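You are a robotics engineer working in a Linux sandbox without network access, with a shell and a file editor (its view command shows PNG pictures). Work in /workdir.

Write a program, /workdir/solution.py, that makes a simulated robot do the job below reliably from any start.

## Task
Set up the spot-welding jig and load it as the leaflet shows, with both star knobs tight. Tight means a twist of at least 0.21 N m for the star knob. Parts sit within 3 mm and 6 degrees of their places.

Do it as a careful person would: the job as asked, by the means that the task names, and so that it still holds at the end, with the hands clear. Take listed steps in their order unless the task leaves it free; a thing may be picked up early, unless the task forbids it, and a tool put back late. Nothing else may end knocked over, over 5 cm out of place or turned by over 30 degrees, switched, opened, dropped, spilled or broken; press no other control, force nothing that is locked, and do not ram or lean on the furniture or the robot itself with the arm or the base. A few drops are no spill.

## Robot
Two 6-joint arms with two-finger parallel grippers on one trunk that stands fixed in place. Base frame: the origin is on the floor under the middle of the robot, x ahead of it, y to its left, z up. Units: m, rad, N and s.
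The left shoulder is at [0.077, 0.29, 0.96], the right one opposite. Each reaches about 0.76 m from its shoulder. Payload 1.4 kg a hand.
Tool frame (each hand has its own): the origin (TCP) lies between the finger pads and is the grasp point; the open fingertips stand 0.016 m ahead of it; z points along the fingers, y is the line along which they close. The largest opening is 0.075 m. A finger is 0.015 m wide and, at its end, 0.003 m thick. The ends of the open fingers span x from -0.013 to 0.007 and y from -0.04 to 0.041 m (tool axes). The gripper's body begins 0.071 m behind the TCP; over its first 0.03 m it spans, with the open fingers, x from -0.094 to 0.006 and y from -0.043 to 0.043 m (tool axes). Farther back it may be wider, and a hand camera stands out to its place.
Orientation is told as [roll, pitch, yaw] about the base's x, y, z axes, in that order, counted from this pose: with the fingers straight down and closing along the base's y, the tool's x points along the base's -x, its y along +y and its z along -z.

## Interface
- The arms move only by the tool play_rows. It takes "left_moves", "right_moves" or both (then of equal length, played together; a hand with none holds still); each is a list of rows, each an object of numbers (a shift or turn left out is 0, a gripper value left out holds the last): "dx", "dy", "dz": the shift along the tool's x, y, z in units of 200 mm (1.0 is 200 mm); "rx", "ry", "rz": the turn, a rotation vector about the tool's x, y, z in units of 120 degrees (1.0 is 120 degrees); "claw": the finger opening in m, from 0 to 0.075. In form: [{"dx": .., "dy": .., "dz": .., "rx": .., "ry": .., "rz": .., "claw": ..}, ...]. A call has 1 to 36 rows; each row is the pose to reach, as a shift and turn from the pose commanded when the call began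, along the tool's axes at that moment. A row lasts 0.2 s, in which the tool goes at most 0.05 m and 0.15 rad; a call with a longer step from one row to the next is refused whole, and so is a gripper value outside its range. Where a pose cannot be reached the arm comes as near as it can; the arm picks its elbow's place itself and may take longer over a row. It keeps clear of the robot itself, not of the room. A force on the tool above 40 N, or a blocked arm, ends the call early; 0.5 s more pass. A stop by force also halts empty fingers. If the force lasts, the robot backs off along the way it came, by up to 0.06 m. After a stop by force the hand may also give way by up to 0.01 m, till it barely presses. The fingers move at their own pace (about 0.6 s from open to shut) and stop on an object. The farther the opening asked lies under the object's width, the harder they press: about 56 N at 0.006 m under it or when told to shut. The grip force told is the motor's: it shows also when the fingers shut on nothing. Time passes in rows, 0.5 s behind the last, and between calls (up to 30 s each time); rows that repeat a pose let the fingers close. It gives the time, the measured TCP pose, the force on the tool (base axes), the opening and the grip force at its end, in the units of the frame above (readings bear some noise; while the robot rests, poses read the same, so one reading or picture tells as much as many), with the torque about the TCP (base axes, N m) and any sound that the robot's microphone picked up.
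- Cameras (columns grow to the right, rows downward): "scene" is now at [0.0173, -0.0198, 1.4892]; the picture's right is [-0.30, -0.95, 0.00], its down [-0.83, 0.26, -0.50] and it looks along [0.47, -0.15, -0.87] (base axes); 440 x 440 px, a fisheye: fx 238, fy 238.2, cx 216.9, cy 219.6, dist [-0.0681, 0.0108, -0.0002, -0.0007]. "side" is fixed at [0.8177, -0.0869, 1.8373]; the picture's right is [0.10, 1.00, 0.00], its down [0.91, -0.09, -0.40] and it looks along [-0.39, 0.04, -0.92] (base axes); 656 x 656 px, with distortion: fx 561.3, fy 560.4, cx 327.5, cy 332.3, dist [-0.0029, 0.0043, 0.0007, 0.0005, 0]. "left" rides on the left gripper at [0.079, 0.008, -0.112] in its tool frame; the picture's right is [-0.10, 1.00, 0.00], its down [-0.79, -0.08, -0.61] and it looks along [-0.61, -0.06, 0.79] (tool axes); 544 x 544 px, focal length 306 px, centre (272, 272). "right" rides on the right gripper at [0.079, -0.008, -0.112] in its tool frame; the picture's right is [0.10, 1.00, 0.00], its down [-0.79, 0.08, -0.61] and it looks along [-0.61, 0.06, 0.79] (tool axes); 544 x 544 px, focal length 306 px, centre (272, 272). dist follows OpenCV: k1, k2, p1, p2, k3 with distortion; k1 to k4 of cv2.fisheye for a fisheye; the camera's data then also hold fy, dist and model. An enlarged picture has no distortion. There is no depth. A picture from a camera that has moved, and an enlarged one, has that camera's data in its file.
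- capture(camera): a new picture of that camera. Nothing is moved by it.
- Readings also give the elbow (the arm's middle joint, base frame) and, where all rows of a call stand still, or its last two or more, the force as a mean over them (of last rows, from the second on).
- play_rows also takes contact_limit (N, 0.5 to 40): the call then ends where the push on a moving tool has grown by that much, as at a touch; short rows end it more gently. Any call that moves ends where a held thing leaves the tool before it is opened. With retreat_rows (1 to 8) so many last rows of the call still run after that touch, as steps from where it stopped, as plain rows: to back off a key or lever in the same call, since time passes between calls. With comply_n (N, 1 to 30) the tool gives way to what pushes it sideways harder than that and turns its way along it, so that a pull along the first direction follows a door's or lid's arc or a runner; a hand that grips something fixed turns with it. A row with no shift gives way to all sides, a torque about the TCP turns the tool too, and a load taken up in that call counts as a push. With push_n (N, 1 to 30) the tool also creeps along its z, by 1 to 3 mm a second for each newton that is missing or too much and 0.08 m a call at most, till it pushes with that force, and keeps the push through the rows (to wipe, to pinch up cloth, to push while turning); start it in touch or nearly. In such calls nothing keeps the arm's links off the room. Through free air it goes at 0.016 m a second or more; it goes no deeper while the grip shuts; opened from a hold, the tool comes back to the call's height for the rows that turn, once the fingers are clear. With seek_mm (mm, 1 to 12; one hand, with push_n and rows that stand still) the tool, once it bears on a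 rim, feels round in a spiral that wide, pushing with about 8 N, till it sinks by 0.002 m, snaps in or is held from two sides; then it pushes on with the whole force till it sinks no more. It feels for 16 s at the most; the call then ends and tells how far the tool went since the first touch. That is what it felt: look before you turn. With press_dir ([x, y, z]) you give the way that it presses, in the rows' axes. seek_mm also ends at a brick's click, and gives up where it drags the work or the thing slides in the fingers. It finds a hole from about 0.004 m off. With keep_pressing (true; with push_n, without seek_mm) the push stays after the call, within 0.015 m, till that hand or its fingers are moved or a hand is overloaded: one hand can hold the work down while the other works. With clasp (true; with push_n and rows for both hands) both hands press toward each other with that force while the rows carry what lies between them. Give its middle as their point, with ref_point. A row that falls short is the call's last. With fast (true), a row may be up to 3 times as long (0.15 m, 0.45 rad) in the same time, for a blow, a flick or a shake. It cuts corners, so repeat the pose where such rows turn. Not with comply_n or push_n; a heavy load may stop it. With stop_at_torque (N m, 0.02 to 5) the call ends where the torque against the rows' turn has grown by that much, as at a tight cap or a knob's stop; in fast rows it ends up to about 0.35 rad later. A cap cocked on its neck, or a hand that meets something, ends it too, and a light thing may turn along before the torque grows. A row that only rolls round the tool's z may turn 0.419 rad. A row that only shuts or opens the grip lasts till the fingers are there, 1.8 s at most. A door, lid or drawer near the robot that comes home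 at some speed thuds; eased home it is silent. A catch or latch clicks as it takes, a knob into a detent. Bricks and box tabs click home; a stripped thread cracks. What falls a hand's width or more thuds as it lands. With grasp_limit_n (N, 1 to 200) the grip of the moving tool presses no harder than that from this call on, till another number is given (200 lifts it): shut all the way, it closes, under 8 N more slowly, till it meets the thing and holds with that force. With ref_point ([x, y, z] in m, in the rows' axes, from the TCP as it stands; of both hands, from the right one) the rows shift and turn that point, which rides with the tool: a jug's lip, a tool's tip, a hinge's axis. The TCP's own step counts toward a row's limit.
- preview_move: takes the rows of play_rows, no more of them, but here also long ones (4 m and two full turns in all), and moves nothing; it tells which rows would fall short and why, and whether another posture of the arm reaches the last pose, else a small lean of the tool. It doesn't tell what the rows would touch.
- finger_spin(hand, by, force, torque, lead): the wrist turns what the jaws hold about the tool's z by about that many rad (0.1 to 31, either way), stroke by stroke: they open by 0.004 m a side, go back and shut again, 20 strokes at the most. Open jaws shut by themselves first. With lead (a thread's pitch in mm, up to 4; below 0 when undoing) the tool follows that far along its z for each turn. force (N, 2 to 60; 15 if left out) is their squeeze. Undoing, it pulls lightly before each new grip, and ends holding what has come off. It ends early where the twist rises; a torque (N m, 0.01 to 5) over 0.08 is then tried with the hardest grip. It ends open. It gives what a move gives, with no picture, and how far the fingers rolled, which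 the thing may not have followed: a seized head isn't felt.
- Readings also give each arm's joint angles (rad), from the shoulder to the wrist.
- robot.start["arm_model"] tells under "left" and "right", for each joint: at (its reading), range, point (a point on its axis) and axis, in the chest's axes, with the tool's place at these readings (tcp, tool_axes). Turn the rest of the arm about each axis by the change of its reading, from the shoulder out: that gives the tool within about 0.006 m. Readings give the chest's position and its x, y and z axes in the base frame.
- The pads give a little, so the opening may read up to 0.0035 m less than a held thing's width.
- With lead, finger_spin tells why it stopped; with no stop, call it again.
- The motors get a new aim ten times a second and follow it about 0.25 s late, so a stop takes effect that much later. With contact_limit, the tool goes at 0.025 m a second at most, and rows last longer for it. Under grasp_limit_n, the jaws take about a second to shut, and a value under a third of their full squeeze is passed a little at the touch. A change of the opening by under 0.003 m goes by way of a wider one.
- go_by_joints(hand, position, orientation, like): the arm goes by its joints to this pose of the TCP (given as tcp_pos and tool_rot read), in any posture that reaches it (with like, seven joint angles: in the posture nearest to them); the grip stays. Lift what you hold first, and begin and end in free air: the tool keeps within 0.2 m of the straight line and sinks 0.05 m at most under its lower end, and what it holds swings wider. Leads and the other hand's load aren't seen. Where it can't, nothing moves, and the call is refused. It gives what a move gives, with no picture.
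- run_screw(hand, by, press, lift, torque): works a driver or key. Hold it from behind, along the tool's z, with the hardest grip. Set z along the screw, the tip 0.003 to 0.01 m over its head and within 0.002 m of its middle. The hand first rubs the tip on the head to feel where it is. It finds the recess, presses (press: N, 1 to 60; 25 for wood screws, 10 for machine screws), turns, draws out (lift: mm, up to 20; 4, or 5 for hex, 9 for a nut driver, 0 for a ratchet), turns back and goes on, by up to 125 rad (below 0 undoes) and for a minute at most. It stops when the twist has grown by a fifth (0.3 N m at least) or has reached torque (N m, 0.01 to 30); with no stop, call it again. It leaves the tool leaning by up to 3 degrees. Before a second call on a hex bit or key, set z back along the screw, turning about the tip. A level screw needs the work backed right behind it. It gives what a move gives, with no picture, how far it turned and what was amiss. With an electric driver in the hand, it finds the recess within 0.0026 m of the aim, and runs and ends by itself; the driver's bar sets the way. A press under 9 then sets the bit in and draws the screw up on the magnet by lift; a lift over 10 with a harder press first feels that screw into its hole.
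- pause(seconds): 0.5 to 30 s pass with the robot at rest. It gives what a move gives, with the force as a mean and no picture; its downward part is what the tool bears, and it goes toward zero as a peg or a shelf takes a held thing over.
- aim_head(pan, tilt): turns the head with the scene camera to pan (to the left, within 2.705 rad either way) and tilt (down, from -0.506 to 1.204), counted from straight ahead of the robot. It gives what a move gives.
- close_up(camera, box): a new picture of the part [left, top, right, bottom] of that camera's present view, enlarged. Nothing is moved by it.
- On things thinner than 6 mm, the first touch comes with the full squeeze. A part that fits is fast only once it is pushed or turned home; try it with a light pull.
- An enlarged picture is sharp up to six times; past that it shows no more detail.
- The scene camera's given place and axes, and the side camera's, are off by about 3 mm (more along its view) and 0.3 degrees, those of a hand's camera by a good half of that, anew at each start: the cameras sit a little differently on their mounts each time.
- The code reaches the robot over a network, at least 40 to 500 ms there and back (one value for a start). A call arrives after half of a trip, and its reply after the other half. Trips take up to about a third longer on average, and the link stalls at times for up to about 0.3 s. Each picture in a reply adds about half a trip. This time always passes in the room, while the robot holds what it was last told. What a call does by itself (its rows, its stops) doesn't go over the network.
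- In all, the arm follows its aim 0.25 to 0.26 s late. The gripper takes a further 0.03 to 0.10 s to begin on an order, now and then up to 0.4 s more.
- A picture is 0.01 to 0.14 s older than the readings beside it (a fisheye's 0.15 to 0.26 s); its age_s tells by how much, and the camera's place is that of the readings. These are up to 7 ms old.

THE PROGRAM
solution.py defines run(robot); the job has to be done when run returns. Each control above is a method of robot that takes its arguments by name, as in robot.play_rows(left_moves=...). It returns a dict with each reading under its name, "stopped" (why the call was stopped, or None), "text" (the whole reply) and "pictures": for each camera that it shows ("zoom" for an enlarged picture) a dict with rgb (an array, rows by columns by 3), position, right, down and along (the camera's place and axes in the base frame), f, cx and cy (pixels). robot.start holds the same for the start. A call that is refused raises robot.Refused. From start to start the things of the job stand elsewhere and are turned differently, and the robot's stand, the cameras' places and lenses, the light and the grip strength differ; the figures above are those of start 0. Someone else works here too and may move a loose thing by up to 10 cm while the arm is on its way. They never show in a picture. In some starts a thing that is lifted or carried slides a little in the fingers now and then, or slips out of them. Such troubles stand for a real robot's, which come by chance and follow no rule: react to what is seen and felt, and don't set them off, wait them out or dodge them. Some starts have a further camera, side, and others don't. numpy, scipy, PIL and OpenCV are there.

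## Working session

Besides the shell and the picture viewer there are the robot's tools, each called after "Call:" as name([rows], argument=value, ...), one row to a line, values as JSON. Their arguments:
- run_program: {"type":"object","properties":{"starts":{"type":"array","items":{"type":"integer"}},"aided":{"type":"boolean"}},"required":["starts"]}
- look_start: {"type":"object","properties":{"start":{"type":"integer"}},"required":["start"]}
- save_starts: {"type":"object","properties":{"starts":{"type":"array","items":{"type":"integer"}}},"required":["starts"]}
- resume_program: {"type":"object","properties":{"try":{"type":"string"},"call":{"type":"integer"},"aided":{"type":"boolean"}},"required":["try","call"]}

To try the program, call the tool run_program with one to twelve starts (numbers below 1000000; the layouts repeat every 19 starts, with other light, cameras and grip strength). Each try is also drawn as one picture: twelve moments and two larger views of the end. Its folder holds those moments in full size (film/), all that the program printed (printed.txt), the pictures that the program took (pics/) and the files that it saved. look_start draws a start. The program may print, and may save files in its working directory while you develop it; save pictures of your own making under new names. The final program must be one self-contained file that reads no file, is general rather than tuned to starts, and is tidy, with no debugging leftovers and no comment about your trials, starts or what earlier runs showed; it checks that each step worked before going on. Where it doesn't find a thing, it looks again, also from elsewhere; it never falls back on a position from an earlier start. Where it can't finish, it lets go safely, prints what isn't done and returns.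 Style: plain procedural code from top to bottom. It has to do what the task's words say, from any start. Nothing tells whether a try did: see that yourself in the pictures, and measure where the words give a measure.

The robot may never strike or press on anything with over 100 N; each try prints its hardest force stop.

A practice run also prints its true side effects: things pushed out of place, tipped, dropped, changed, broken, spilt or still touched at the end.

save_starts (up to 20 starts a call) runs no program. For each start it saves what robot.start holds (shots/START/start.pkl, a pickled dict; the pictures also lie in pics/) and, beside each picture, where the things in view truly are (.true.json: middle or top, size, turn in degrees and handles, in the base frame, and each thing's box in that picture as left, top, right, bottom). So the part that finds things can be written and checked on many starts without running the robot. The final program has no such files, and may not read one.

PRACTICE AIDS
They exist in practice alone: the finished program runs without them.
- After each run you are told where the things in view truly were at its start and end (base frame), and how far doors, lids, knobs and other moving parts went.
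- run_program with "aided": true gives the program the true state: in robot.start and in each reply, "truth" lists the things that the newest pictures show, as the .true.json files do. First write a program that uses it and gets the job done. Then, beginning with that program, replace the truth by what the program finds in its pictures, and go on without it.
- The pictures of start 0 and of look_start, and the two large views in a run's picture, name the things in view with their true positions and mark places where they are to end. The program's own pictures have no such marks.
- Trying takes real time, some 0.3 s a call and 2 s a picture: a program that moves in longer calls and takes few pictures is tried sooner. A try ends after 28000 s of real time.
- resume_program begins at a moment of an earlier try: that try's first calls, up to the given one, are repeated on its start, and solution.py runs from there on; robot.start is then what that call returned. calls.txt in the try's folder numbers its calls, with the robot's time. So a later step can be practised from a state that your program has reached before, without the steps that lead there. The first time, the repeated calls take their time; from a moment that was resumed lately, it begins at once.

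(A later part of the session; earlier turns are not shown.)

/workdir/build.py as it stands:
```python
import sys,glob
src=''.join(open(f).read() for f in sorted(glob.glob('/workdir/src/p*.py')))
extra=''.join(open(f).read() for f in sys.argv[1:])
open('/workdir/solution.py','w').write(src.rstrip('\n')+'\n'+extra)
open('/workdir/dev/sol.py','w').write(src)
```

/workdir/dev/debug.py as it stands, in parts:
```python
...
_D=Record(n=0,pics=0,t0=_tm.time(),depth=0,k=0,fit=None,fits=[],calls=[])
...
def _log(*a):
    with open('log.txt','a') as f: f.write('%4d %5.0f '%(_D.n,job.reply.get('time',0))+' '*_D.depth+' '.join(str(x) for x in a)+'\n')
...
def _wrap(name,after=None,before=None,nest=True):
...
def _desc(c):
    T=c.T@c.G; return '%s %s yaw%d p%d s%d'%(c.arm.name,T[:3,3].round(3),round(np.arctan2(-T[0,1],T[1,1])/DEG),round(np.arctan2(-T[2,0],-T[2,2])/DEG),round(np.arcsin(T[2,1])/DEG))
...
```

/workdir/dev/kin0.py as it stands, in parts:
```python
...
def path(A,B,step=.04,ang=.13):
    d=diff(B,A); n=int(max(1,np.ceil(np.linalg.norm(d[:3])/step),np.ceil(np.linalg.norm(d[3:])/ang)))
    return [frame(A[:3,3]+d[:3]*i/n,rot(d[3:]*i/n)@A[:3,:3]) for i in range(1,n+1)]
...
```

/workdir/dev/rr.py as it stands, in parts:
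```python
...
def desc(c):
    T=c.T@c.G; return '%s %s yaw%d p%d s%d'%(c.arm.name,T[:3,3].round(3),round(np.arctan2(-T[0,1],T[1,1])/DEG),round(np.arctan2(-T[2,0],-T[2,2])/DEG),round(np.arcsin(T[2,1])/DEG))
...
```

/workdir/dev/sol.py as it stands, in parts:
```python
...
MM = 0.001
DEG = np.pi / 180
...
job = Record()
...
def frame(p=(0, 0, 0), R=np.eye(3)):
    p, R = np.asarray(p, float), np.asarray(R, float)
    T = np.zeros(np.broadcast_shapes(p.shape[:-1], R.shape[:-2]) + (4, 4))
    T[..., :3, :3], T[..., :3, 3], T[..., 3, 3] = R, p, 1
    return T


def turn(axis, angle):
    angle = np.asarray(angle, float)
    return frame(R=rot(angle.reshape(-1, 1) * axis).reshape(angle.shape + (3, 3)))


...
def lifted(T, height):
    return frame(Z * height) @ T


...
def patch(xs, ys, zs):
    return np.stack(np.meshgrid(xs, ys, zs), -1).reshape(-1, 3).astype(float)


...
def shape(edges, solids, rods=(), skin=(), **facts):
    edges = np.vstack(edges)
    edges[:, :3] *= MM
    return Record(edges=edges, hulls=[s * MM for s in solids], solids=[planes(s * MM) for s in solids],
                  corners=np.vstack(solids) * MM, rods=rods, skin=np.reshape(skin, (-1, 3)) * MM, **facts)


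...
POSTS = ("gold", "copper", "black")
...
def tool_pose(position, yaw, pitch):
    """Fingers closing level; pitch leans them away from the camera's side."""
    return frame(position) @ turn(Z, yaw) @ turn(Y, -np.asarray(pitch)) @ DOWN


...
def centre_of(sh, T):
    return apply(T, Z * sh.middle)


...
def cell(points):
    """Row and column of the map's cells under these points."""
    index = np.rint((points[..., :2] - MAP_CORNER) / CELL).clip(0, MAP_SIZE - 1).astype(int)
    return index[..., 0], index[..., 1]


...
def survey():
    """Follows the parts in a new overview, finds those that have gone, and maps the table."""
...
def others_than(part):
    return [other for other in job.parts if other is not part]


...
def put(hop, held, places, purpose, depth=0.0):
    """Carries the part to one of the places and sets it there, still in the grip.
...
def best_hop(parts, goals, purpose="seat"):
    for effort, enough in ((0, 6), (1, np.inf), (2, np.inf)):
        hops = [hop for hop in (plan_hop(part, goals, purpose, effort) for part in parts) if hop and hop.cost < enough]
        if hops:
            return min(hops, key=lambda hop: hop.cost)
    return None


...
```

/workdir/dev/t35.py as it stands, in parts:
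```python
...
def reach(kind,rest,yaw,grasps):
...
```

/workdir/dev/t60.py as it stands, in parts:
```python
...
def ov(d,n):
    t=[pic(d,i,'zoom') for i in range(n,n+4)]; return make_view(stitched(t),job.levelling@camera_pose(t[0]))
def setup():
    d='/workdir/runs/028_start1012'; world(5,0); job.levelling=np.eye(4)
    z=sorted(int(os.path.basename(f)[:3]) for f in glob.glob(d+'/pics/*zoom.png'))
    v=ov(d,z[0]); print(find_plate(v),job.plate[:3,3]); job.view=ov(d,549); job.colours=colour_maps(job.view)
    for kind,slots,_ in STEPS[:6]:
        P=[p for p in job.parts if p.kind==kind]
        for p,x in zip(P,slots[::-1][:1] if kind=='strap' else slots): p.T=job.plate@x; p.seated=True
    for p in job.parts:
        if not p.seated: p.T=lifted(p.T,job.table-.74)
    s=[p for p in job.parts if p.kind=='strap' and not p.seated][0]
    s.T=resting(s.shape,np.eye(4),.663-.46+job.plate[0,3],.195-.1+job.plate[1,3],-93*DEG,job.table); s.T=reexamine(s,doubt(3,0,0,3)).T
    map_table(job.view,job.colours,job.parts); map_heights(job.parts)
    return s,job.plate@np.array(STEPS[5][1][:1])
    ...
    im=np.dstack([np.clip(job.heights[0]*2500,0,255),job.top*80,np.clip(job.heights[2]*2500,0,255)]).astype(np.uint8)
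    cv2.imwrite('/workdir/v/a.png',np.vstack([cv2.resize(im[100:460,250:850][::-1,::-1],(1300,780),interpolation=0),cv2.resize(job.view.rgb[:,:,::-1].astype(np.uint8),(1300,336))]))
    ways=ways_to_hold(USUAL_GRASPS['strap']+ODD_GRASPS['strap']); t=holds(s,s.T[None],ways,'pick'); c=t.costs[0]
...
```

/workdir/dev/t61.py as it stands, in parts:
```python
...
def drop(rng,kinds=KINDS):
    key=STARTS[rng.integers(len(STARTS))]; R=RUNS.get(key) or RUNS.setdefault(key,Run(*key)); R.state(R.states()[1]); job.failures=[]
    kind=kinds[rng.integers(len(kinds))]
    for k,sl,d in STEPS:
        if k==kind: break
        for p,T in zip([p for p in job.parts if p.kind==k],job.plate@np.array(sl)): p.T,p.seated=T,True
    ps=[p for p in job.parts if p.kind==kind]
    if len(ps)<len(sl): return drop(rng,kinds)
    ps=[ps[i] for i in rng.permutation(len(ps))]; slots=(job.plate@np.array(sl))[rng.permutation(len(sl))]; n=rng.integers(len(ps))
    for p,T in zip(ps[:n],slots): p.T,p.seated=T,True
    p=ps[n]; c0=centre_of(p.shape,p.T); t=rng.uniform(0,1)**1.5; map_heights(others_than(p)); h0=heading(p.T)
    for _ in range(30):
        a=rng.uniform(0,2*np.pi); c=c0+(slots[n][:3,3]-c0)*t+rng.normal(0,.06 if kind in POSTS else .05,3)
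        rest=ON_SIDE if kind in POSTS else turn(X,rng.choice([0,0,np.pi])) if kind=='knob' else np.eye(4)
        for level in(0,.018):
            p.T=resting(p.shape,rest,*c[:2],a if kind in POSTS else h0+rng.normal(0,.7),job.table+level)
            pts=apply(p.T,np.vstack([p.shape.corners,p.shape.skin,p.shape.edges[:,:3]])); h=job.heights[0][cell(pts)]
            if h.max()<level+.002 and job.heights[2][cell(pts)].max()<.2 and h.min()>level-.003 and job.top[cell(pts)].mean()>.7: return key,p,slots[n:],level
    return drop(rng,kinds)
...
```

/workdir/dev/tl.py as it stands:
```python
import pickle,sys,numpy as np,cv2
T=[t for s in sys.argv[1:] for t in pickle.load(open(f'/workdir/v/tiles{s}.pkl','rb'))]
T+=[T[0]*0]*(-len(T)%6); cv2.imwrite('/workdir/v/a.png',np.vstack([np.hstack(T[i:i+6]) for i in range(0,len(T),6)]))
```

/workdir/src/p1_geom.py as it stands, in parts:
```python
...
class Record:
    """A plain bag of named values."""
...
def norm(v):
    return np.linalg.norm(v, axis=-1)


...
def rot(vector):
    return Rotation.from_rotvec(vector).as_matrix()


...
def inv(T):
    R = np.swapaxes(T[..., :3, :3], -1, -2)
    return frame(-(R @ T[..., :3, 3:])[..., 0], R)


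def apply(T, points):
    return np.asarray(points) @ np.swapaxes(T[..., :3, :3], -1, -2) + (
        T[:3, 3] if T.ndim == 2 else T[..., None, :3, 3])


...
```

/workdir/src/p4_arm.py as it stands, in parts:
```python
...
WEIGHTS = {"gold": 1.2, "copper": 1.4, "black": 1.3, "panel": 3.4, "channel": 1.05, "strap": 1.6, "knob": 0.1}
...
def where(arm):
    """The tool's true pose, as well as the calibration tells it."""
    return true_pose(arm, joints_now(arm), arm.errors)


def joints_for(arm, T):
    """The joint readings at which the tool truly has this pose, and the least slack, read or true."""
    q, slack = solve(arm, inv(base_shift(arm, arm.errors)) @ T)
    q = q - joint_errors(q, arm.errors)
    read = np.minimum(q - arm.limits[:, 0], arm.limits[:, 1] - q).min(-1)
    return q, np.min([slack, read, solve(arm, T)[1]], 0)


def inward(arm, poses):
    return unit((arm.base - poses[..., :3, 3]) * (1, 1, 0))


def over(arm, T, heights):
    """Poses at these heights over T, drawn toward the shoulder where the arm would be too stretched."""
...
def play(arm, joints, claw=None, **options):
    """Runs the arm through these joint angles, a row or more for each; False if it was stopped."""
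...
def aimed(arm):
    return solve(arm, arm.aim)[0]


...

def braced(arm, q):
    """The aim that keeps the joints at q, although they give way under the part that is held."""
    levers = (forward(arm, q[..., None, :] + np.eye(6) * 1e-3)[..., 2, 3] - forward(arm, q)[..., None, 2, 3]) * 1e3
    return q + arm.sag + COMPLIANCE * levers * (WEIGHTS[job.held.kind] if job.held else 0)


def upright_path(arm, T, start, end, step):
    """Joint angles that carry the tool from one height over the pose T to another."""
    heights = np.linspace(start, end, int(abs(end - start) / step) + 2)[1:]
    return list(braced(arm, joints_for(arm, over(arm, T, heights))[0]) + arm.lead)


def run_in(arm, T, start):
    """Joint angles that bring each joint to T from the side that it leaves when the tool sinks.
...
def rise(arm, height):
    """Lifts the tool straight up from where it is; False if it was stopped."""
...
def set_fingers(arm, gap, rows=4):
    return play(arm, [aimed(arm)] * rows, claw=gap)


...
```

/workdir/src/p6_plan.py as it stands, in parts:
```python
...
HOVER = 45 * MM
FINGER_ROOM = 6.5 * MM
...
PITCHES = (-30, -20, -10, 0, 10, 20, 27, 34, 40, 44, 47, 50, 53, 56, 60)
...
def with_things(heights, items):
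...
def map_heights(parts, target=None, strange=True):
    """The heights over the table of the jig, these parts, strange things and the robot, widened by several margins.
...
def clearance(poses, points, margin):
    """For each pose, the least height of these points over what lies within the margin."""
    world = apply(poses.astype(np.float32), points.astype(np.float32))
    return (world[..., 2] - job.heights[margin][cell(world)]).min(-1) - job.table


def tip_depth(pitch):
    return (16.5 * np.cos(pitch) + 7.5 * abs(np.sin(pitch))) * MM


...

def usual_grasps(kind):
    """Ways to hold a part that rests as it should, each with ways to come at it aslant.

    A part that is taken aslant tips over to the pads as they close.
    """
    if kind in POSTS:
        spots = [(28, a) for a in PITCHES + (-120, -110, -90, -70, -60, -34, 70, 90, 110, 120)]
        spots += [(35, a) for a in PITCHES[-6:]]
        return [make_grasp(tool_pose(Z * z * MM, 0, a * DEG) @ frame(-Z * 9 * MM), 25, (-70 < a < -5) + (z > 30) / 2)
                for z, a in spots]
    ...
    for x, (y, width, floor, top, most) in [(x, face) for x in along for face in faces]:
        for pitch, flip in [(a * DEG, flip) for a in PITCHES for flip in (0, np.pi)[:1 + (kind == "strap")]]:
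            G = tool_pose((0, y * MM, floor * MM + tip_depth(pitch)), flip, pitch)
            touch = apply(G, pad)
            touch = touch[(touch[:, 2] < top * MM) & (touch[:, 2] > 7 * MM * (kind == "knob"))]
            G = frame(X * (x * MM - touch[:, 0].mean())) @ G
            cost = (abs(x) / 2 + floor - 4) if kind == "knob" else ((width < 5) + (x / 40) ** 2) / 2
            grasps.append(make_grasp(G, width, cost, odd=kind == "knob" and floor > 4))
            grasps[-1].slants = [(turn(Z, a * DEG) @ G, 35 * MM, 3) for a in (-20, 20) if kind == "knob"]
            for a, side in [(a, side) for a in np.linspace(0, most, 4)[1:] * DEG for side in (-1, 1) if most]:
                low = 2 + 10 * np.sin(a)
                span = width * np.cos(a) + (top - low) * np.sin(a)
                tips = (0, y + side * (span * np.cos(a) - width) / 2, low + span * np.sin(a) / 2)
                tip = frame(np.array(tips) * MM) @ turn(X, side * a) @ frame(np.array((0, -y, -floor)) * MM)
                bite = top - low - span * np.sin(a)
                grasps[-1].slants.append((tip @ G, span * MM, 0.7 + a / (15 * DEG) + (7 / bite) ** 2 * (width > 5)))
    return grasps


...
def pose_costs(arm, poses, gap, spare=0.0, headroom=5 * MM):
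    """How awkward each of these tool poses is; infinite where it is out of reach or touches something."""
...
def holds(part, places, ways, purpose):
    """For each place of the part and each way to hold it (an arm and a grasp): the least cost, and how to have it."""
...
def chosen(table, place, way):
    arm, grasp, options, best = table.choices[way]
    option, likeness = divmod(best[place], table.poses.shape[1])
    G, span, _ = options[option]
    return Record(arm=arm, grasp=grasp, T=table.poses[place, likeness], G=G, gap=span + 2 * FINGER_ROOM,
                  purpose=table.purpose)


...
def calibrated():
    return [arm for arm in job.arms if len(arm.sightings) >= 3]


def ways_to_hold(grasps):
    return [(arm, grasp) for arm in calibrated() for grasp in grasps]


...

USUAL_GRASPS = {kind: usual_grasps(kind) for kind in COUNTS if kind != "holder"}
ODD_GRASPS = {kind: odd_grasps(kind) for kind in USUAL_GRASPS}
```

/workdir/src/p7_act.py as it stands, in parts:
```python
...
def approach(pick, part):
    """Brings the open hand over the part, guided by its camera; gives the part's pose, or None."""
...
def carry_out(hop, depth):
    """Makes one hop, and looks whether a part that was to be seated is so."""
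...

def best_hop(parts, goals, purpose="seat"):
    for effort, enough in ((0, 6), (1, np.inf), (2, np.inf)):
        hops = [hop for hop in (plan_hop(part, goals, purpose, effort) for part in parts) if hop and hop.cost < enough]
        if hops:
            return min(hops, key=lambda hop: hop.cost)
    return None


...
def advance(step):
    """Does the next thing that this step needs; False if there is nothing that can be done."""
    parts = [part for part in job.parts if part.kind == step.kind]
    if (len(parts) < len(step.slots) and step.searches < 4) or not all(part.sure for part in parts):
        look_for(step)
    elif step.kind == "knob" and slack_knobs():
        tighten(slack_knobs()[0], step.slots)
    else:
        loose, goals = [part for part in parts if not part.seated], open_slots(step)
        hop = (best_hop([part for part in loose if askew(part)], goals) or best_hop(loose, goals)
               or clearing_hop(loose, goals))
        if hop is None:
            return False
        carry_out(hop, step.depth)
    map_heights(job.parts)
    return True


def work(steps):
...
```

```bash
cd /workdir/dev; cat > t64.py <<'E'
from t60 import *
import re
job.levelling=np.eye(4); rows=[]
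def ovs(run,s):
    d=f'/workdir/runs/{run:03d}_start{s}'; z=sorted(int(os.path.basename(f).split('_')[0]) for f in glob.glob(d+'/pics/*zoom.png')); return d,z[::4]
for run,s,i in eval(sys.argv[1]):
    d,z=ovs(run,s); a,b=[ov(d,z[k]).rgb[40:420,330:1230,::-1].astype(np.uint8) for k in(i-1,i)]
    im=cv2.resize(np.hstack([a,b]),None,fx=.72,fy=.72,interpolation=cv2.INTER_AREA); cv2.putText(im,f'{s}:{i}',(4,16),0,.6,(255,255,255),2); rows.append(im)
cv2.imwrite('/workdir/v/a.png',np.vstack(rows))
E
python3 t64.py "[(28,1014,13),(28,1021,7),(28,1021,12),(26,1006,6),(26,1011,14)]"
```

```text
(no output)
```

View /workdir/v/a.png

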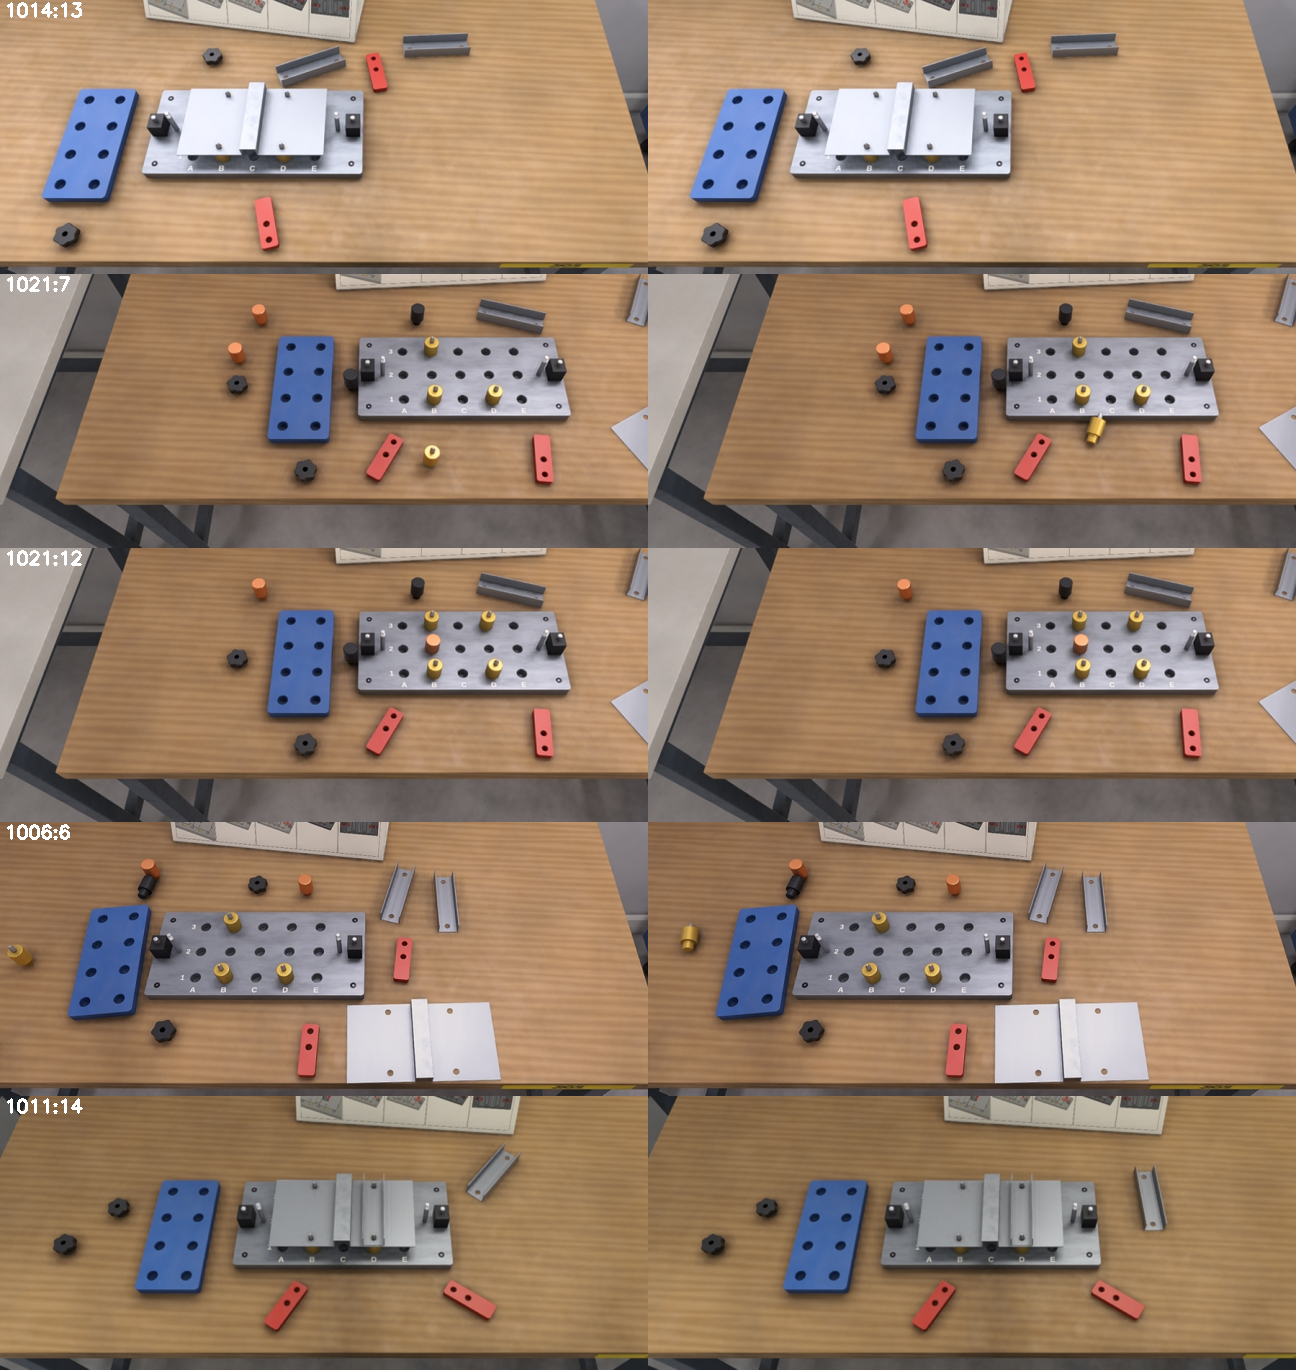

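```bash
cd /workdir/dev; sed -i 's/rng.normal(0,.06 if kind in POSTS else .05,3)/rng.normal(0,.04 if kind in POSTS else .03,3)/; s/h0+rng.normal(0,.7)/h0+rng.normal(0,.35)/; s/t=rng.uniform(0,1)\*\*1.5/t=rng.uniform(0,.08)/' t61.py
export OMP_NUM_THREADS=1; (timeout 575 python3 t61.py 4000 340 > ../v/o1.txt 2>&1 &  timeout 575 python3 t61.py 5000 340 > ../v/o2.txt 2>&1; wait); cat ../v/o1.txt ../v/o2.txt;  python3 tl.py 4000 5000
```

```text
9 of 340 {'black': 45, 'gold': 101, 'panel': 24, 'strap': 41, 'knob': 43, 'copper': 49, 'channel': 37} 567s 4078:40kn r60 x52 room136 | 4079:53kn r59 x64 room92 | 4101:36bl r71 x75 room31 | 4125:36go r67 x71 room57 | 4190:53kn r61 x64 room71 | 4191:19co r69 x71 room6 | 4246:53go r59 x65 room4 | 4262:31kn r57 x54 room74 | 4303:19go r71 x74 room8
Traceback (most recent call last):
  File "/workdir/dev/tl.py", line 2, in <module>
    T=[t for s in sys.argv[1:] for t in pickle.load(open(f'/workdir/v/tiles{s}.pkl','rb'))]
                                                    ~~~~^^^^^^^^^^^^^^^^^^^^^^^^^^^^^^^^^
FileNotFoundError: [Errno 2] No such file or directory: '/workdir/v/tiles5000.pkl'
```

View /workdir/v/a.png

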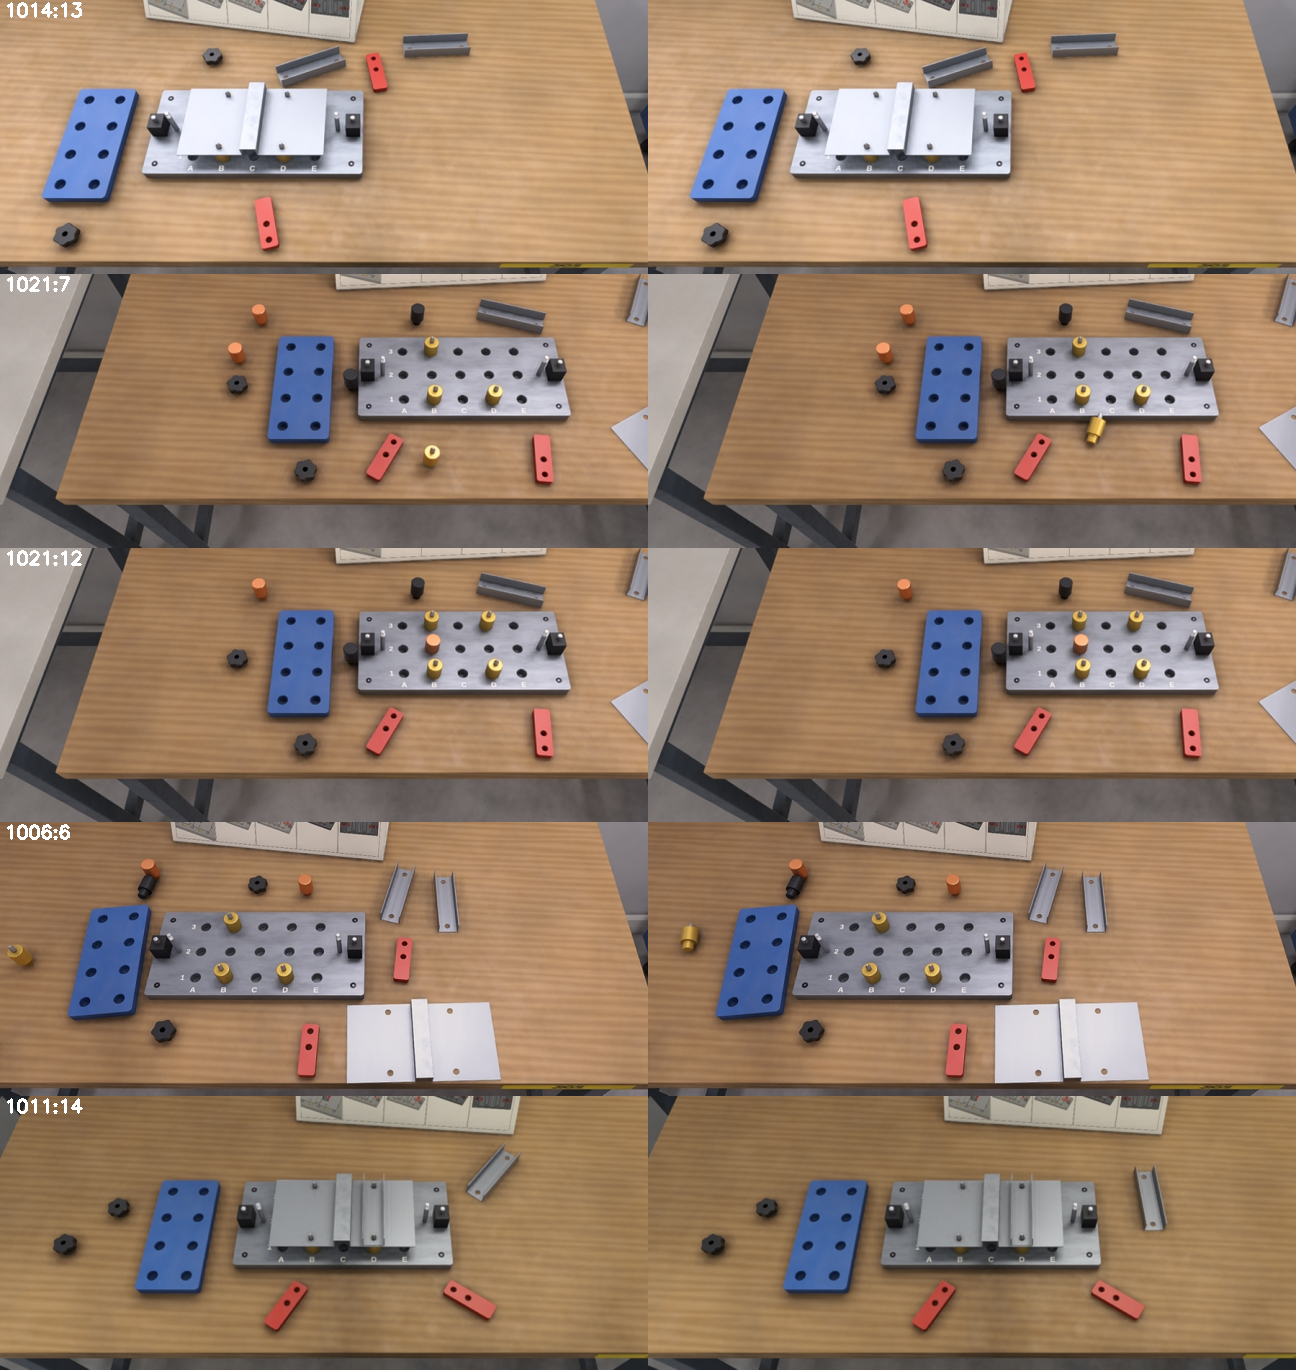

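```bash
cd /workdir
python3 - <<'E'
p='src/p6_plan.py'; s=open(p).read()
s=s.replace('''def usual_grasps(kind):
''','''def skewed(G, spot, width):
    """Ways to come askew at a bar that lies across the arm's reach. It turns to the pads as they close."""
    angles = np.array((-45, -35, -20, 20, 35, 45)) * DEG
    spans = (width + 22 * np.abs(np.sin(angles))) / np.cos(angles)
    return [(frame(spot) @ turn(Z, a) @ frame(-spot) @ G, span * MM, 5 + 5 * abs(a))
            for a, span in zip(angles, spans) if span < 62]


def usual_grasps(kind):
''')
s=s.replace('''for a in (-20, 20) if kind == "knob"]
''','''for a in (-20, 20) if kind == "knob"]
            grasps[-1].slants += skewed(G, np.array((x, y, 0)) * MM, width) * (kind in ("strap", "channel"))
''')
open(p,'w').write(s)
E
python3 build.py; cd dev; cat > t65.py <<'E'
from t60 import *
from rr import desc
s,goals=setup(); t=time.time()
map_heights(others_than(s),s); ways=ways_to_hold(USUAL_GRASPS['strap']); tb=holds(s,s.T[None],ways,'pick'); c=tb.costs[0]
print(np.isfinite(c).sum(),[(desc(chosen(tb,0,i)),round(chosen(tb,0,i).gap*1000),round(c[i],1)) for i in np.argsort(c)[:8] if c[i]<np.inf])
h=best_hop([s],goals); print(h and (desc(h.pick),desc(h.put),h.put.purpose,h.cost),time.time()-t)
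job.strange*=0
map_heights(others_than(s),s); tb=holds(s,s.T[None],ways,'pick'); c=tb.costs[0]
print(np.isfinite(c).sum(),[(desc(chosen(tb,0,i)),round(chosen(tb,0,i).gap*1000),round(c[i],1)) for i in np.argsort(c)[:8] if c[i]<np.inf])
E
OMP_NUM_THREADS=1 python3 t65.py
```

```text
True [0.46 0.1  0.75]
8 [('left [0.66 0.23 0.76] yaw-48 p44 s0', 72, np.float64(11.6)), ('left [0.66 0.21 0.76] yaw-58 p50 s0', 60, np.float64(12.1)), ('left [0.66 0.21 0.75] yaw-58 p53 s0', 60, np.float64(12.1)), ('left [0.66 0.21 0.76] yaw-58 p47 s0', 60, np.float64(12.2)), ('left [0.67 0.23 0.76] yaw-58 p50 s0', 60, np.float64(12.4)), ('left [0.67 0.23 0.75] yaw-58 p53 s0', 60, np.float64(12.4)), ('left [0.67 0.23 0.76] yaw-58 p47 s0', 60, np.float64(12.6)), ('left [0.66 0.23 0.76] yaw-48 p40 s0', 72, np.float64(12.9))]
('left [0.66 0.23 0.76] yaw-48 p40 s0', 'left [ 0.46 -0.    0.8 ] yaw-90 p40 s0', 'seat', np.float64(14.709789985136906)) 7.366121292114258
20 [('left [0.66 0.17 0.76] yaw-58 p50 s0', 60, np.float64(11.2)), ('left [0.66 0.17 0.76] yaw-58 p47 s0', 60, np.float64(11.3)), ('left [0.66 0.18 0.76] yaw-48 p44 s0', 72, np.float64(11.3)), ('left [0.66 0.21 0.76] yaw-48 p44 s0', 72, np.float64(11.3)), ('left [0.66 0.18 0.76] yaw-48 p40 s0', 72, np.float64(11.6)), ('left [0.66 0.21 0.76] yaw-48 p40 s0', 72, np.float64(11.6)), ('left [0.66 0.17 0.76] yaw-48 p44 s0', 72, np.float64(11.6)), ('left [0.66 0.23 0.76] yaw-48 p44 s0', 72, np.float64(11.6))]
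```

```bash
cd /workdir; cp old/src_028/p6_plan.py src/p6_plan.py; python3 - <<'E'
p='src/p6_plan.py'; s=open(p).read()
s=s.replace('''USUAL_GRASPS = {kind''','''def plan_drag(part):
    """How the shut fingertips, set on top of a flat part, can draw it to where it can be gripped, or None."""
    sh, spot = part.shape, centre_of(part.shape, part.T)
    spot[2] = job.table + with_things(0 * job.strange, [(sh, part.T)])[cell(spot)] + 3 * MM
    tips = np.array([tool_pose(spot + Z * tip_depth(pitch), yaw, pitch) @ frame(-Z * 16.5 * MM * np.sin(pitch) ** 2)
                     for yaw in np.arange(-180, 180, 15) * DEG for pitch in np.array(PITCHES[3:]) * DEG])
    map_heights(others_than(part), part)
    starts = [pose_costs(arm, tips, 2 * FINGER_ROOM) for arm in calibrated()]
    map_heights(others_than(part))
    shifts = np.array([length * rot(Z * a * DEG)[:, 0] for a in range(0, 360, 15) for length in (0.04, 0.07, 0.11)])
    slides = frame(shifts[:, None] * np.linspace(0.1, 1, 10)[:, None])
    free = (clearance(slides @ part.T, np.vstack([sh.skin, sh.edges[:, :3]]), 0) > -3 * MM).all(1)
    free &= job.top[cell(apply(slides[:, -1] @ part.T, sh.corners))].all(1)
    if not free.any():
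        return None
    grasps = USUAL_GRASPS[part.kind] if part.T[2, 2] > 0.9 else ODD_GRASPS[part.kind]
    ends = holds(part, slides[free, -1] @ part.T, ways_to_hold(grasps), "stage").costs.min(1)
    plans = []
    for slide, end in zip(slides[free][ends < np.inf], ends[ends < np.inf]):
        for arm, start in zip(calibrated(), starts):
            cost = np.max([start] + [pose_costs(arm, T @ tips, 2 * FINGER_ROOM) for T in slide[1::2]], 0)
            plans.append(Record(arm=arm, T=part.T, G=inv(part.T) @ tips[cost.argmin()], gap=0.04, slide=slide,
                                cost=cost.min() + end + 40 * norm(slide[-1, :3, 3])))
    return min((plan for plan in plans if plan.cost < np.inf), key=lambda plan: plan.cost, default=None)


USUAL_GRASPS = {kind''')
open(p,'w').write(s)
E
sed -n 1,60p src/p1_geom.py; cat mkres.py; cat dev/debug.py
```

```text
"""Sets up the spot-welding jig and loads it as its leaflet shows.

The head camera finds the jig and the loose parts by fitting their known edges. Each arm is
calibrated on the jig's plate. A part goes to its place in one or more hops (it is set down
and taken anew where one grasp or one arm cannot do it), guided by the hand's camera.
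Lengths are in m, angles in rad; a pose is a 4 x 4 matrix in the base frame.
"""
import cv2
import numpy as np
from scipy.spatial import ConvexHull
from scipy.spatial.transform import Rotation


class Record:
    """A plain bag of named values."""

    def __init__(self, **values):
        vars(self).update(values)


X, Y, Z = np.eye(3)
MM = 0.001
DEG = np.pi / 180
RANDOM = np.random.default_rng(0)
job = Record()


# ---------------------------------------------------------------- poses

def norm(v):
    return np.linalg.norm(v, axis=-1)


def unit(v):
    return v / (norm(v)[..., None] + 1e-12)


def rot(vector):
    return Rotation.from_rotvec(vector).as_matrix()


def rotvec(R):
    return Rotation.from_matrix(R).as_rotvec()


def frame(p=(0, 0, 0), R=np.eye(3)):
    p, R = np.asarray(p, float), np.asarray(R, float)
    T = np.zeros(np.broadcast_shapes(p.shape[:-1], R.shape[:-2]) + (4, 4))
    T[..., :3, :3], T[..., :3, 3], T[..., 3, 3] = R, p, 1
    return T


def turn(axis, angle):
    angle = np.asarray(angle, float)
    return frame(R=rot(angle.reshape(-1, 1) * axis).reshape(angle.shape + (3, 3)))


def inv(T):
    R = np.swapaxes(T[..., :3, :3], -1, -2)
    return frame(-(R @ T[..., :3, 3:])[..., 0], R)
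# python3 mkres.py RUN START STATE [extra.py]: solution.py that goes on from a saved survey state (dev only)
import sys,base64,pickle,subprocess,json
run,start,n=map(int,sys.argv[1:4]); d=f'/workdir/runs/{run:03d}_start{start}'
st=pickle.load(open(d+'/dbg/state_%04d.pkl'%n,'rb')); calls=pickle.load(open(d+'/calls.pkl','rb'))
st['reply']={k:v for k,v in [c[3] for c in calls if c[0]<=n and 'left_tcp_pos' in c[3]][-1].items() if k!='truth'}
if 'lens' not in st: st['lens']=json.load(open(d+'/pics/000_scene.json'))
open('/workdir/dev/_res.py','w').write('''
def _restore(robot):
    import base64
    st=_pk.loads(base64.b64decode(%r)); vars(job).update(st); job.robot=robot; _D.n=%d
    job.parts=[Record(**q,shape=SHAPES[q['kind']]) for q in st['parts']]; job.arms=[Record(**a) for a in st['arms']]
    job.top=np.unpackbits(st['top'])[:500000].reshape(500,1000); job.strange=cv2.imdecode(st['strange'],0).astype(np.float32)/500
    vars(job).setdefault('failures',[]); [vars(a).setdefault('astray',False) for a in job.arms]; map_heights(job.parts)
    job.held=job.handled=None; job.whole={}
    for q in job.parts: vars(q).setdefault('sure',True); vars(q).setdefault('tight',False)
    job.view=job.audited=overview(); survey()
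def _run(robot):
    _restore(robot); _main()
def _main(): work([Record(kind=kind, slots=job.plate @ np.array(slots), depth=depth, tries=0, searches=0) for kind, slots, depth in STEPS])
'''%(base64.b64encode(pickle.dumps(st)),n))
subprocess.run(['python3','/workdir/build.py','/workdir/dev/debug.py','/workdir/dev/_res.py']+sys.argv[4:])


import os as _os, time as _tm, pickle as _pk, traceback as _tb
np.set_printoptions(precision=2,suppress=True,linewidth=200)
_D=Record(n=0,pics=0,t0=_tm.time(),depth=0,k=0,fit=None,fits=[],calls=[])
_os.makedirs('dbg',exist_ok=True)
def _log(*a):
    with open('log.txt','a') as f: f.write('%4d %5.0f '%(_D.n,job.reply.get('time',0))+' '*_D.depth+' '.join(str(x) for x in a)+'\n')
def _mm(d): return (d*np.r_[[1000]*3,[57.3]*3][:len(d)]).round(1)
def _draw(view,items,tag,hidden=()):
    img=view.rgb[:,:,::-1].astype(np.uint8).copy(); sc=2 if view.size[0]<600 else 1
    img=cv2.resize(img,None,fx=sc,fy=sc,interpolation=cv2.INTER_CUBIC)
    for sh,T in items:
        e=outline(sh,T,view,hidden)
        for p in ((project(view,apply(T,e[:,:3]))+.5)*sc-.5 if len(e) else ()): cv2.circle(img,(int(p[0]*16),int(p[1]*16)),10,(0,255,0),-1,cv2.LINE_AA,4)
    _D.k+=1; cv2.imwrite('dbg/%04d_%03d_%s.jpg'%(_D.n,_D.k,tag),img,[cv2.IMWRITE_JPEG_QUALITY,80])
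def _wrap(name,after=None,before=None,nest=True):
    if name not in globals(): return
    f=globals()[name]
    def g(*a,**k):
        if before: before(*a,**k)
        _D.depth+=nest
        try: r=f(*a,**k)
        finally: _D.depth-=nest
        if after: after(r,*a,**k)
        return r
    globals()[name]=g
def _call(r,name,**k):
    _D.n+=1
    if name in('go_by_joints',) or 'push_n' in k: _log('NOTE',name,[l for l in r['text'].split('\n') if not l.startswith(('left_','right_','chest','head','time','left joints','right joints'))])
    if r.get('stopped'): _log('STOP',name,r['stopped'])
    tx=r.get('text',''); extra=[l for l in tx.split('\n') if any(w in l.lower() for w in('sound','heard','thud','click','crack','short','slip'))]
    if extra: _log('TEXT',' | '.join(extra)[:300])
    _D.calls.append((_D.n,name,k,{a:b for a,b in r.items() if a!='pictures'},{c:{a:b for a,b in p.items() if a!='rgb'} for c,p in r.get('pictures',{}).items()}))
_wrap('call',_call,nest=False)
def _pl(r,arm,j,claw=None,**k):
    if 'stop_at_torque' in k: _log('stroke',r,_mm(offset(reading(arm),forward(arm,j[-1]))),'z %.1f'%((where(arm)[2,3]-job.plate[2,3])*1000),[(t['centre'],t['yaw']) for t in job.reply.get('truth',[]) if 'knob' in t['name'] and norm(t['centre']-where(arm)[:3,3])<.04],'F',job.reply[arm.name+'_force'],'M',job.reply[arm.name+'_wrist_torque'],'gap %.1f'%(finger_gap(arm)*1000))
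_wrap('play',_pl,nest=False)
def _ref(r,items,T,views,pivot,sigma,start=None,hidden=(),**k): _D.fit=r; _D.fits=_D.fits[-20:]+[r]; _D.items=items; _D.hidden=hidden
_wrap('refine',_ref,nest=False)
def _fs(): return 'share %.2f n %d'%(_D.fit.share,_D.fit.count)
def _sj(r,arm,view,load=()):
    P=frame(view.tool[:3,3]); _log('jig',arm.name,None if r is None else _mm(offset(r@inv(job.plate)@P,P)),_fs())
    _draw(view,[(sh,_D.fit.T@p) for sh,p in _D.items],'jig',_D.hidden)
_wrap('sight_jig',_sj)
def _hv(r,arm):
    _D.hv=r
    if _D.n-_D.h0>2: _log('sway',_D.n-_D.h0-1)
_wrap('hand_view',_hv,lambda arm:setattr(_D,'h0',_D.n),nest=False)
def _sh(T): return 'share %.2f n %d'%next(((f.share,f.count) for f in _D.fits[::-1] if f.T is T),(_D.fit.share,_D.fit.count))
def _bf(r,*a): _D.best=r
_wrap('best_fit',_bf,nest=False)
def _la(r,arm,part,T):
    _log('look',part.kind,None if r is None else _mm(offset(r,T)),_sh(r),'slack %.2f'%joints_for(arm,where(arm))[1]); _draw(_D.hv,[(part.shape,_D.fit.T if r is None else r)],'look',_D.hidden)
_wrap('look_at',_la)
def _ih(r,part,view,held,*a):
    _log('inhand',None if r is None else _mm(offset(r,held)),_sh(_D.best)); _draw(view,[(part.shape,_D.fit.T if r is None else _D.best)],'hand')
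_wrap('in_hand',_ih)
_wrap('settle',lambda r,arm,T,*a:_log('settle',_mm(offset(where(arm),T)),'sag',(arm.sag*1000).round()))
_wrap('start_thread',lambda r,arm,T,G:_log('NOTE thread',r,_mm(offset(where(arm),T@turn(Z,-LOBE)@G)),'F',job.reply[arm.name+'_force']))
_wrap('set_down',lambda r,arm,k,T,h,d,press:r or _log('NOTE missed',k,press))
_wrap('regrip',lambda r,arm,axis,G,a,b:_log('regrip',_mm(offset(where(arm),axis@turn(Z,b)@G)),'sag',(arm.sag*1000).round()))
_wrap('press_home',lambda r,arm,T,*a:_log('home',_mm(offset(where(arm),T)),'F',job.reply[arm.name+'_force']))
_wrap('set_fingers',lambda r,arm,g,*a:_log('fingers',round(g*1000),'->',round(finger_gap(arm)*1000,1),job.reply[arm.name+'_finger_force']))
def _desc(c):
    T=c.T@c.G; return '%s %s yaw%d p%d s%d'%(c.arm.name,T[:3,3].round(3),round(np.arctan2(-T[0,1],T[1,1])/DEG),round(np.arctan2(-T[2,0],-T[2,2])/DEG),round(np.arcsin(T[2,1])/DEG))
def _co(hop,*a):
    _log('HOP',hop.part.kind,_desc(hop.pick),'->',_desc(hop.put),hop.put.purpose,'odd'*hop.pick.grasp.odd,'cost %.1f'%hop.cost,'w %.0f'%(hop.pick.grasp.width*1000),'real %.0f'%(_tm.time()-_D.t0))
_wrap('carry_out',lambda r,hop,*a:_log('RESULT',hop.part.seated or hop.put.purpose!='seat' and 'staged','tight'*int(hop.part.tight)),_co)
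def _ov(r): _D.view=r; r.n=_D.n
_wrap('overview',_ov)
_wrap('snapshot',lambda r:setattr(r,'n',job.view.n))
def _sv(r):
    _log('survey lack',lacking(),' '.join('%s%s%.2f'%(q.kind[:3],'?' if not q.sure else '_' if q.T[2,2]<.5 else ':',q.rating) for q in job.parts if not q.seated and (q.rating<.75 or not q.sure)))
    _draw(_D.view,things(job.parts),'survey')
    st={k:v for k,v in vars(job).items() if k not in('robot','reply','heights','top','strange','parts','arms','view','colours','whole','audited','held','handled')}
    st['whole_n']={k:v.n for k,v in job.whole.items()}; st['view_n']=job.view.n
    st['parts']=[{k:v for k,v in vars(q).items() if k!='shape'} for q in job.parts]; st['arms']=[dict(vars(a)) for a in job.arms]
    st['top']=np.packbits(job.top); st['strange']=cv2.imencode('.png',(job.strange*500).astype(np.uint8))[1]
    _pk.dump(st,open('dbg/state_%04d.pkl'%_D.n,'wb'))
_wrap('survey',_sv)
_wrap('rise',lambda r,arm,h:job.held and _log('rise',r,'sag',(arm.sag*1000).round()))
_wrap('screw_down',lambda r,*a:_log('NOTE screwed',r[2],'z %.1f'%(r[1]*1000)))
_wrap('tighten',None,lambda *a:_log('HOP tighten'))
_wrap('set_aside',None,lambda *a:_log('NOTE set aside'))
def _vfa(r,*a): _D.close=r
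_wrap('view_from_above',_vfa)
def _id(r,kind,pixel,g):
    best=next((f for f in _D.fits[::-1] if r is not None and norm(f.T[:2,3]-r[:2,3])<1e-9),_D.fit)
    _log('NOTE identify',kind,pixel.round(),None if r is None else (centre_of(SHAPES[kind],r).round(3),'up',r[2,:3].round(2)),'share %.2f n %d'%(best.share,best.count))
    if _D.close: _draw(_D.close,[(SHAPES[kind],best.T)],'ident')
_wrap('identify',_id)
_wrap('audit',lambda r,p:not p.seated and _log('NOTE','audit',p.kind,_fs(),_mm(offset(_D.fit.T,p.T))[:3]))
_wrap('clearing_hop',lambda r,*a:_log('NOTE clearing',r and r.part.kind))
_wrap('wrong_way_up',lambda r,*a:r and _log('NOTE flipped'))
_wrap('advance',lambda r,st:r or _log('NOTE idle',st.kind))
_run=run
def run(robot):
    try: _run(robot)
    except Exception: _log(_tb.format_exc()); raise
    finally: _log('END real %.0f'%(_tm.time()-_D.t0)); _pk.dump(_D.calls,open('calls.pkl','wb'))
```

```bash
cd /workdir; python3 - <<'E'
p='src/p6_plan.py'; s=open(p).read()
s=s.replace('''    tips = np.array([tool_pose(spot + Z * tip_depth(pitch), yaw, pitch) @ frame(-Z * 16.5 * MM * np.sin(pitch) ** 2)
                     for yaw in np.arange(-180, 180, 15) * DEG for pitch in np.array(PITCHES[3:]) * DEG])
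''','''    yaws, pitches, _ = patch(np.arange(-180, 180, 15), PITCHES[3:], 0).T * DEG
    tips = tool_pose(spot, yaws, pitches) @ frame(np.array((-7, 0, -16.5)) * MM)
''')
open(p,'w').write(s)
p='src/p4_arm.py'; s=open(p).read()
s=s.replace('''def braced(arm, q):
    """The aim that keeps the joints at q, although they give way under the part that is held."""''','''def braced(arm, q, press=0.0):
    """The aim that keeps the joints at q, although they give way as the tool bears a part or presses down."""''')
s=s.replace("(WEIGHTS[job.held.kind] if job.held else 0)","(WEIGHTS[job.held.kind] if job.held else -press)")
open(p,'w').write(s)
p='src/p7_act.py'; s=open(p).read()
s=s.replace('''def best_hop(parts''','''def drag(part):
    """Draws a flat part that can't be gripped over the table, under the shut fingertips; False if there is no way."""
    plan = None if part.kind in POSTS else plan_drag(part)
    if plan is None:
        return False
    map_heights(job.parts)
    arm, T = plan.arm, approach(plan, part)
    job.handled, part.sure = part, False
    if T is not None and set_fingers(arm, 0):
        tool = lifted(T @ plan.G, -4 * MM)
        path = run_in(arm, over(arm, tool, 20 * MM), aimed(arm)) + upright_path(arm, tool, 20 * MM, 0, 4 * MM)
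        path += [braced(arm, joints_for(arm, tool)[0], press) for press in (1, 2, 3, 4, 5, 5)]
        path += list(braced(arm, joints_for(arm, plan.slide @ tool)[0], 5))
        play(arm, path + path[-1:])
        part.T = plan.slide[-1] @ T
    rise(arm, HOVER)
    return True


def best_hop(parts''')
s=s.replace('''        if hop is None:
            return False
        carry_out(hop, step.depth)
''','''        if hop:
            carry_out(hop, step.depth)
        elif not any(drag(part) for part in loose):
            return False
''')
open(p,'w').write(s)
E
python3 build.py; cd dev; cat > t65.py <<'E'
from t60 import *
from rr import desc
s,goals=setup(); t=time.time()
p=plan_drag(s); print(p and (desc(p),p.slide[-1,:3,3],p.cost),time.time()-t)
s.T=p.slide[-1]@s.T; h=best_hop([s],goals); print(h and (desc(h.pick),desc(h.put),h.put.purpose,h.cost),time.time()-t)
E
OMP_NUM_THREADS=1 python3 t65.py
cat > dragtest.py <<'E'

# dev only: drags some parts, with a steep lean, and prints how far they truly went
def _truth(T):
    tr=[c[3]['truth'] for c in _D.calls[-4:] if 'truth' in c[3]]; tr=[t for x in tr for t in x]
    return [(t['name'],t['centre'],t['yaw']) for t in sorted(tr,key=lambda t:norm(np.array(t['centre'][:2])-T[:2,3]))[:1]]
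_pd=plan_drag
def plan_drag(part):
    global PITCHES
    keep=PITCHES; PITCHES=(0,0,0)+_D.pitches
    try: p=_pd(part)
    finally: PITCHES=keep
    if p:
        s=frame(inward(p.arm,part.T)*np.linspace(.005,.05,10)[:,None])
        if (clearance(s@part.T,np.vstack([part.shape.skin,part.shape.edges[:,:3]]),2)>-3*MM).all() and np.isfinite(pose_costs(p.arm,s@part.T@p.G,.013)).all() and part.T[0,3]>.36: p.slide=s
        _log('NOTE drag',part.kind,_desc(p),p.slide[-1,:3,3].round(3)); print('drag',part.kind,_desc(p),p.slide[-1,:3,3].round(3),end=' ')
    return p
_wrap('play',lambda r,arm,*a,**k:_log('played',r,where(arm)[:3,3].round(4),job.reply[arm.name+'_force']),nest=False)
def work(steps):
    for kind,i,_D.pitches in (('strap',0,(50,53)),('knob',0,(50,53)),('channel',0,(40,44)),('strap',1,(10,20)),('knob',1,(10,20))):
        ps=sorted((p for p in job.parts if p.kind==kind and p.sure),key=lambda p:-p.T[0,3])
        if not ps: continue
        p=ps[0]; a=_truth(p.T); T0=p.T
        if drag(p):
            T1=p.T; map_heights(job.parts); survey(); b=_truth(frame((T0[:3,3]+T1[:3,3])/2)); print(a[0][1:],'->',b[0][1:],(np.array(b[0][1])-a[0][1]).round(3))
E
cd ..; python3 build.py dev/debug.py dev/dragtest.py
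```

```text
True [0.46 0.1  0.75]
('left [0.66 0.2  0.77] yaw-30 p44 s0', array([-0.1 ,  0.05,  0.  ]), np.float64(10.440272732406513)) 0.30788278579711914
('left [0.57 0.28 0.76] yaw-93 p20 s0', 'left [ 0.46 -0.    0.8 ] yaw-90 p20 s0', 'seat', np.float64(4.5348803723789555)) 1.9149413108825684
```

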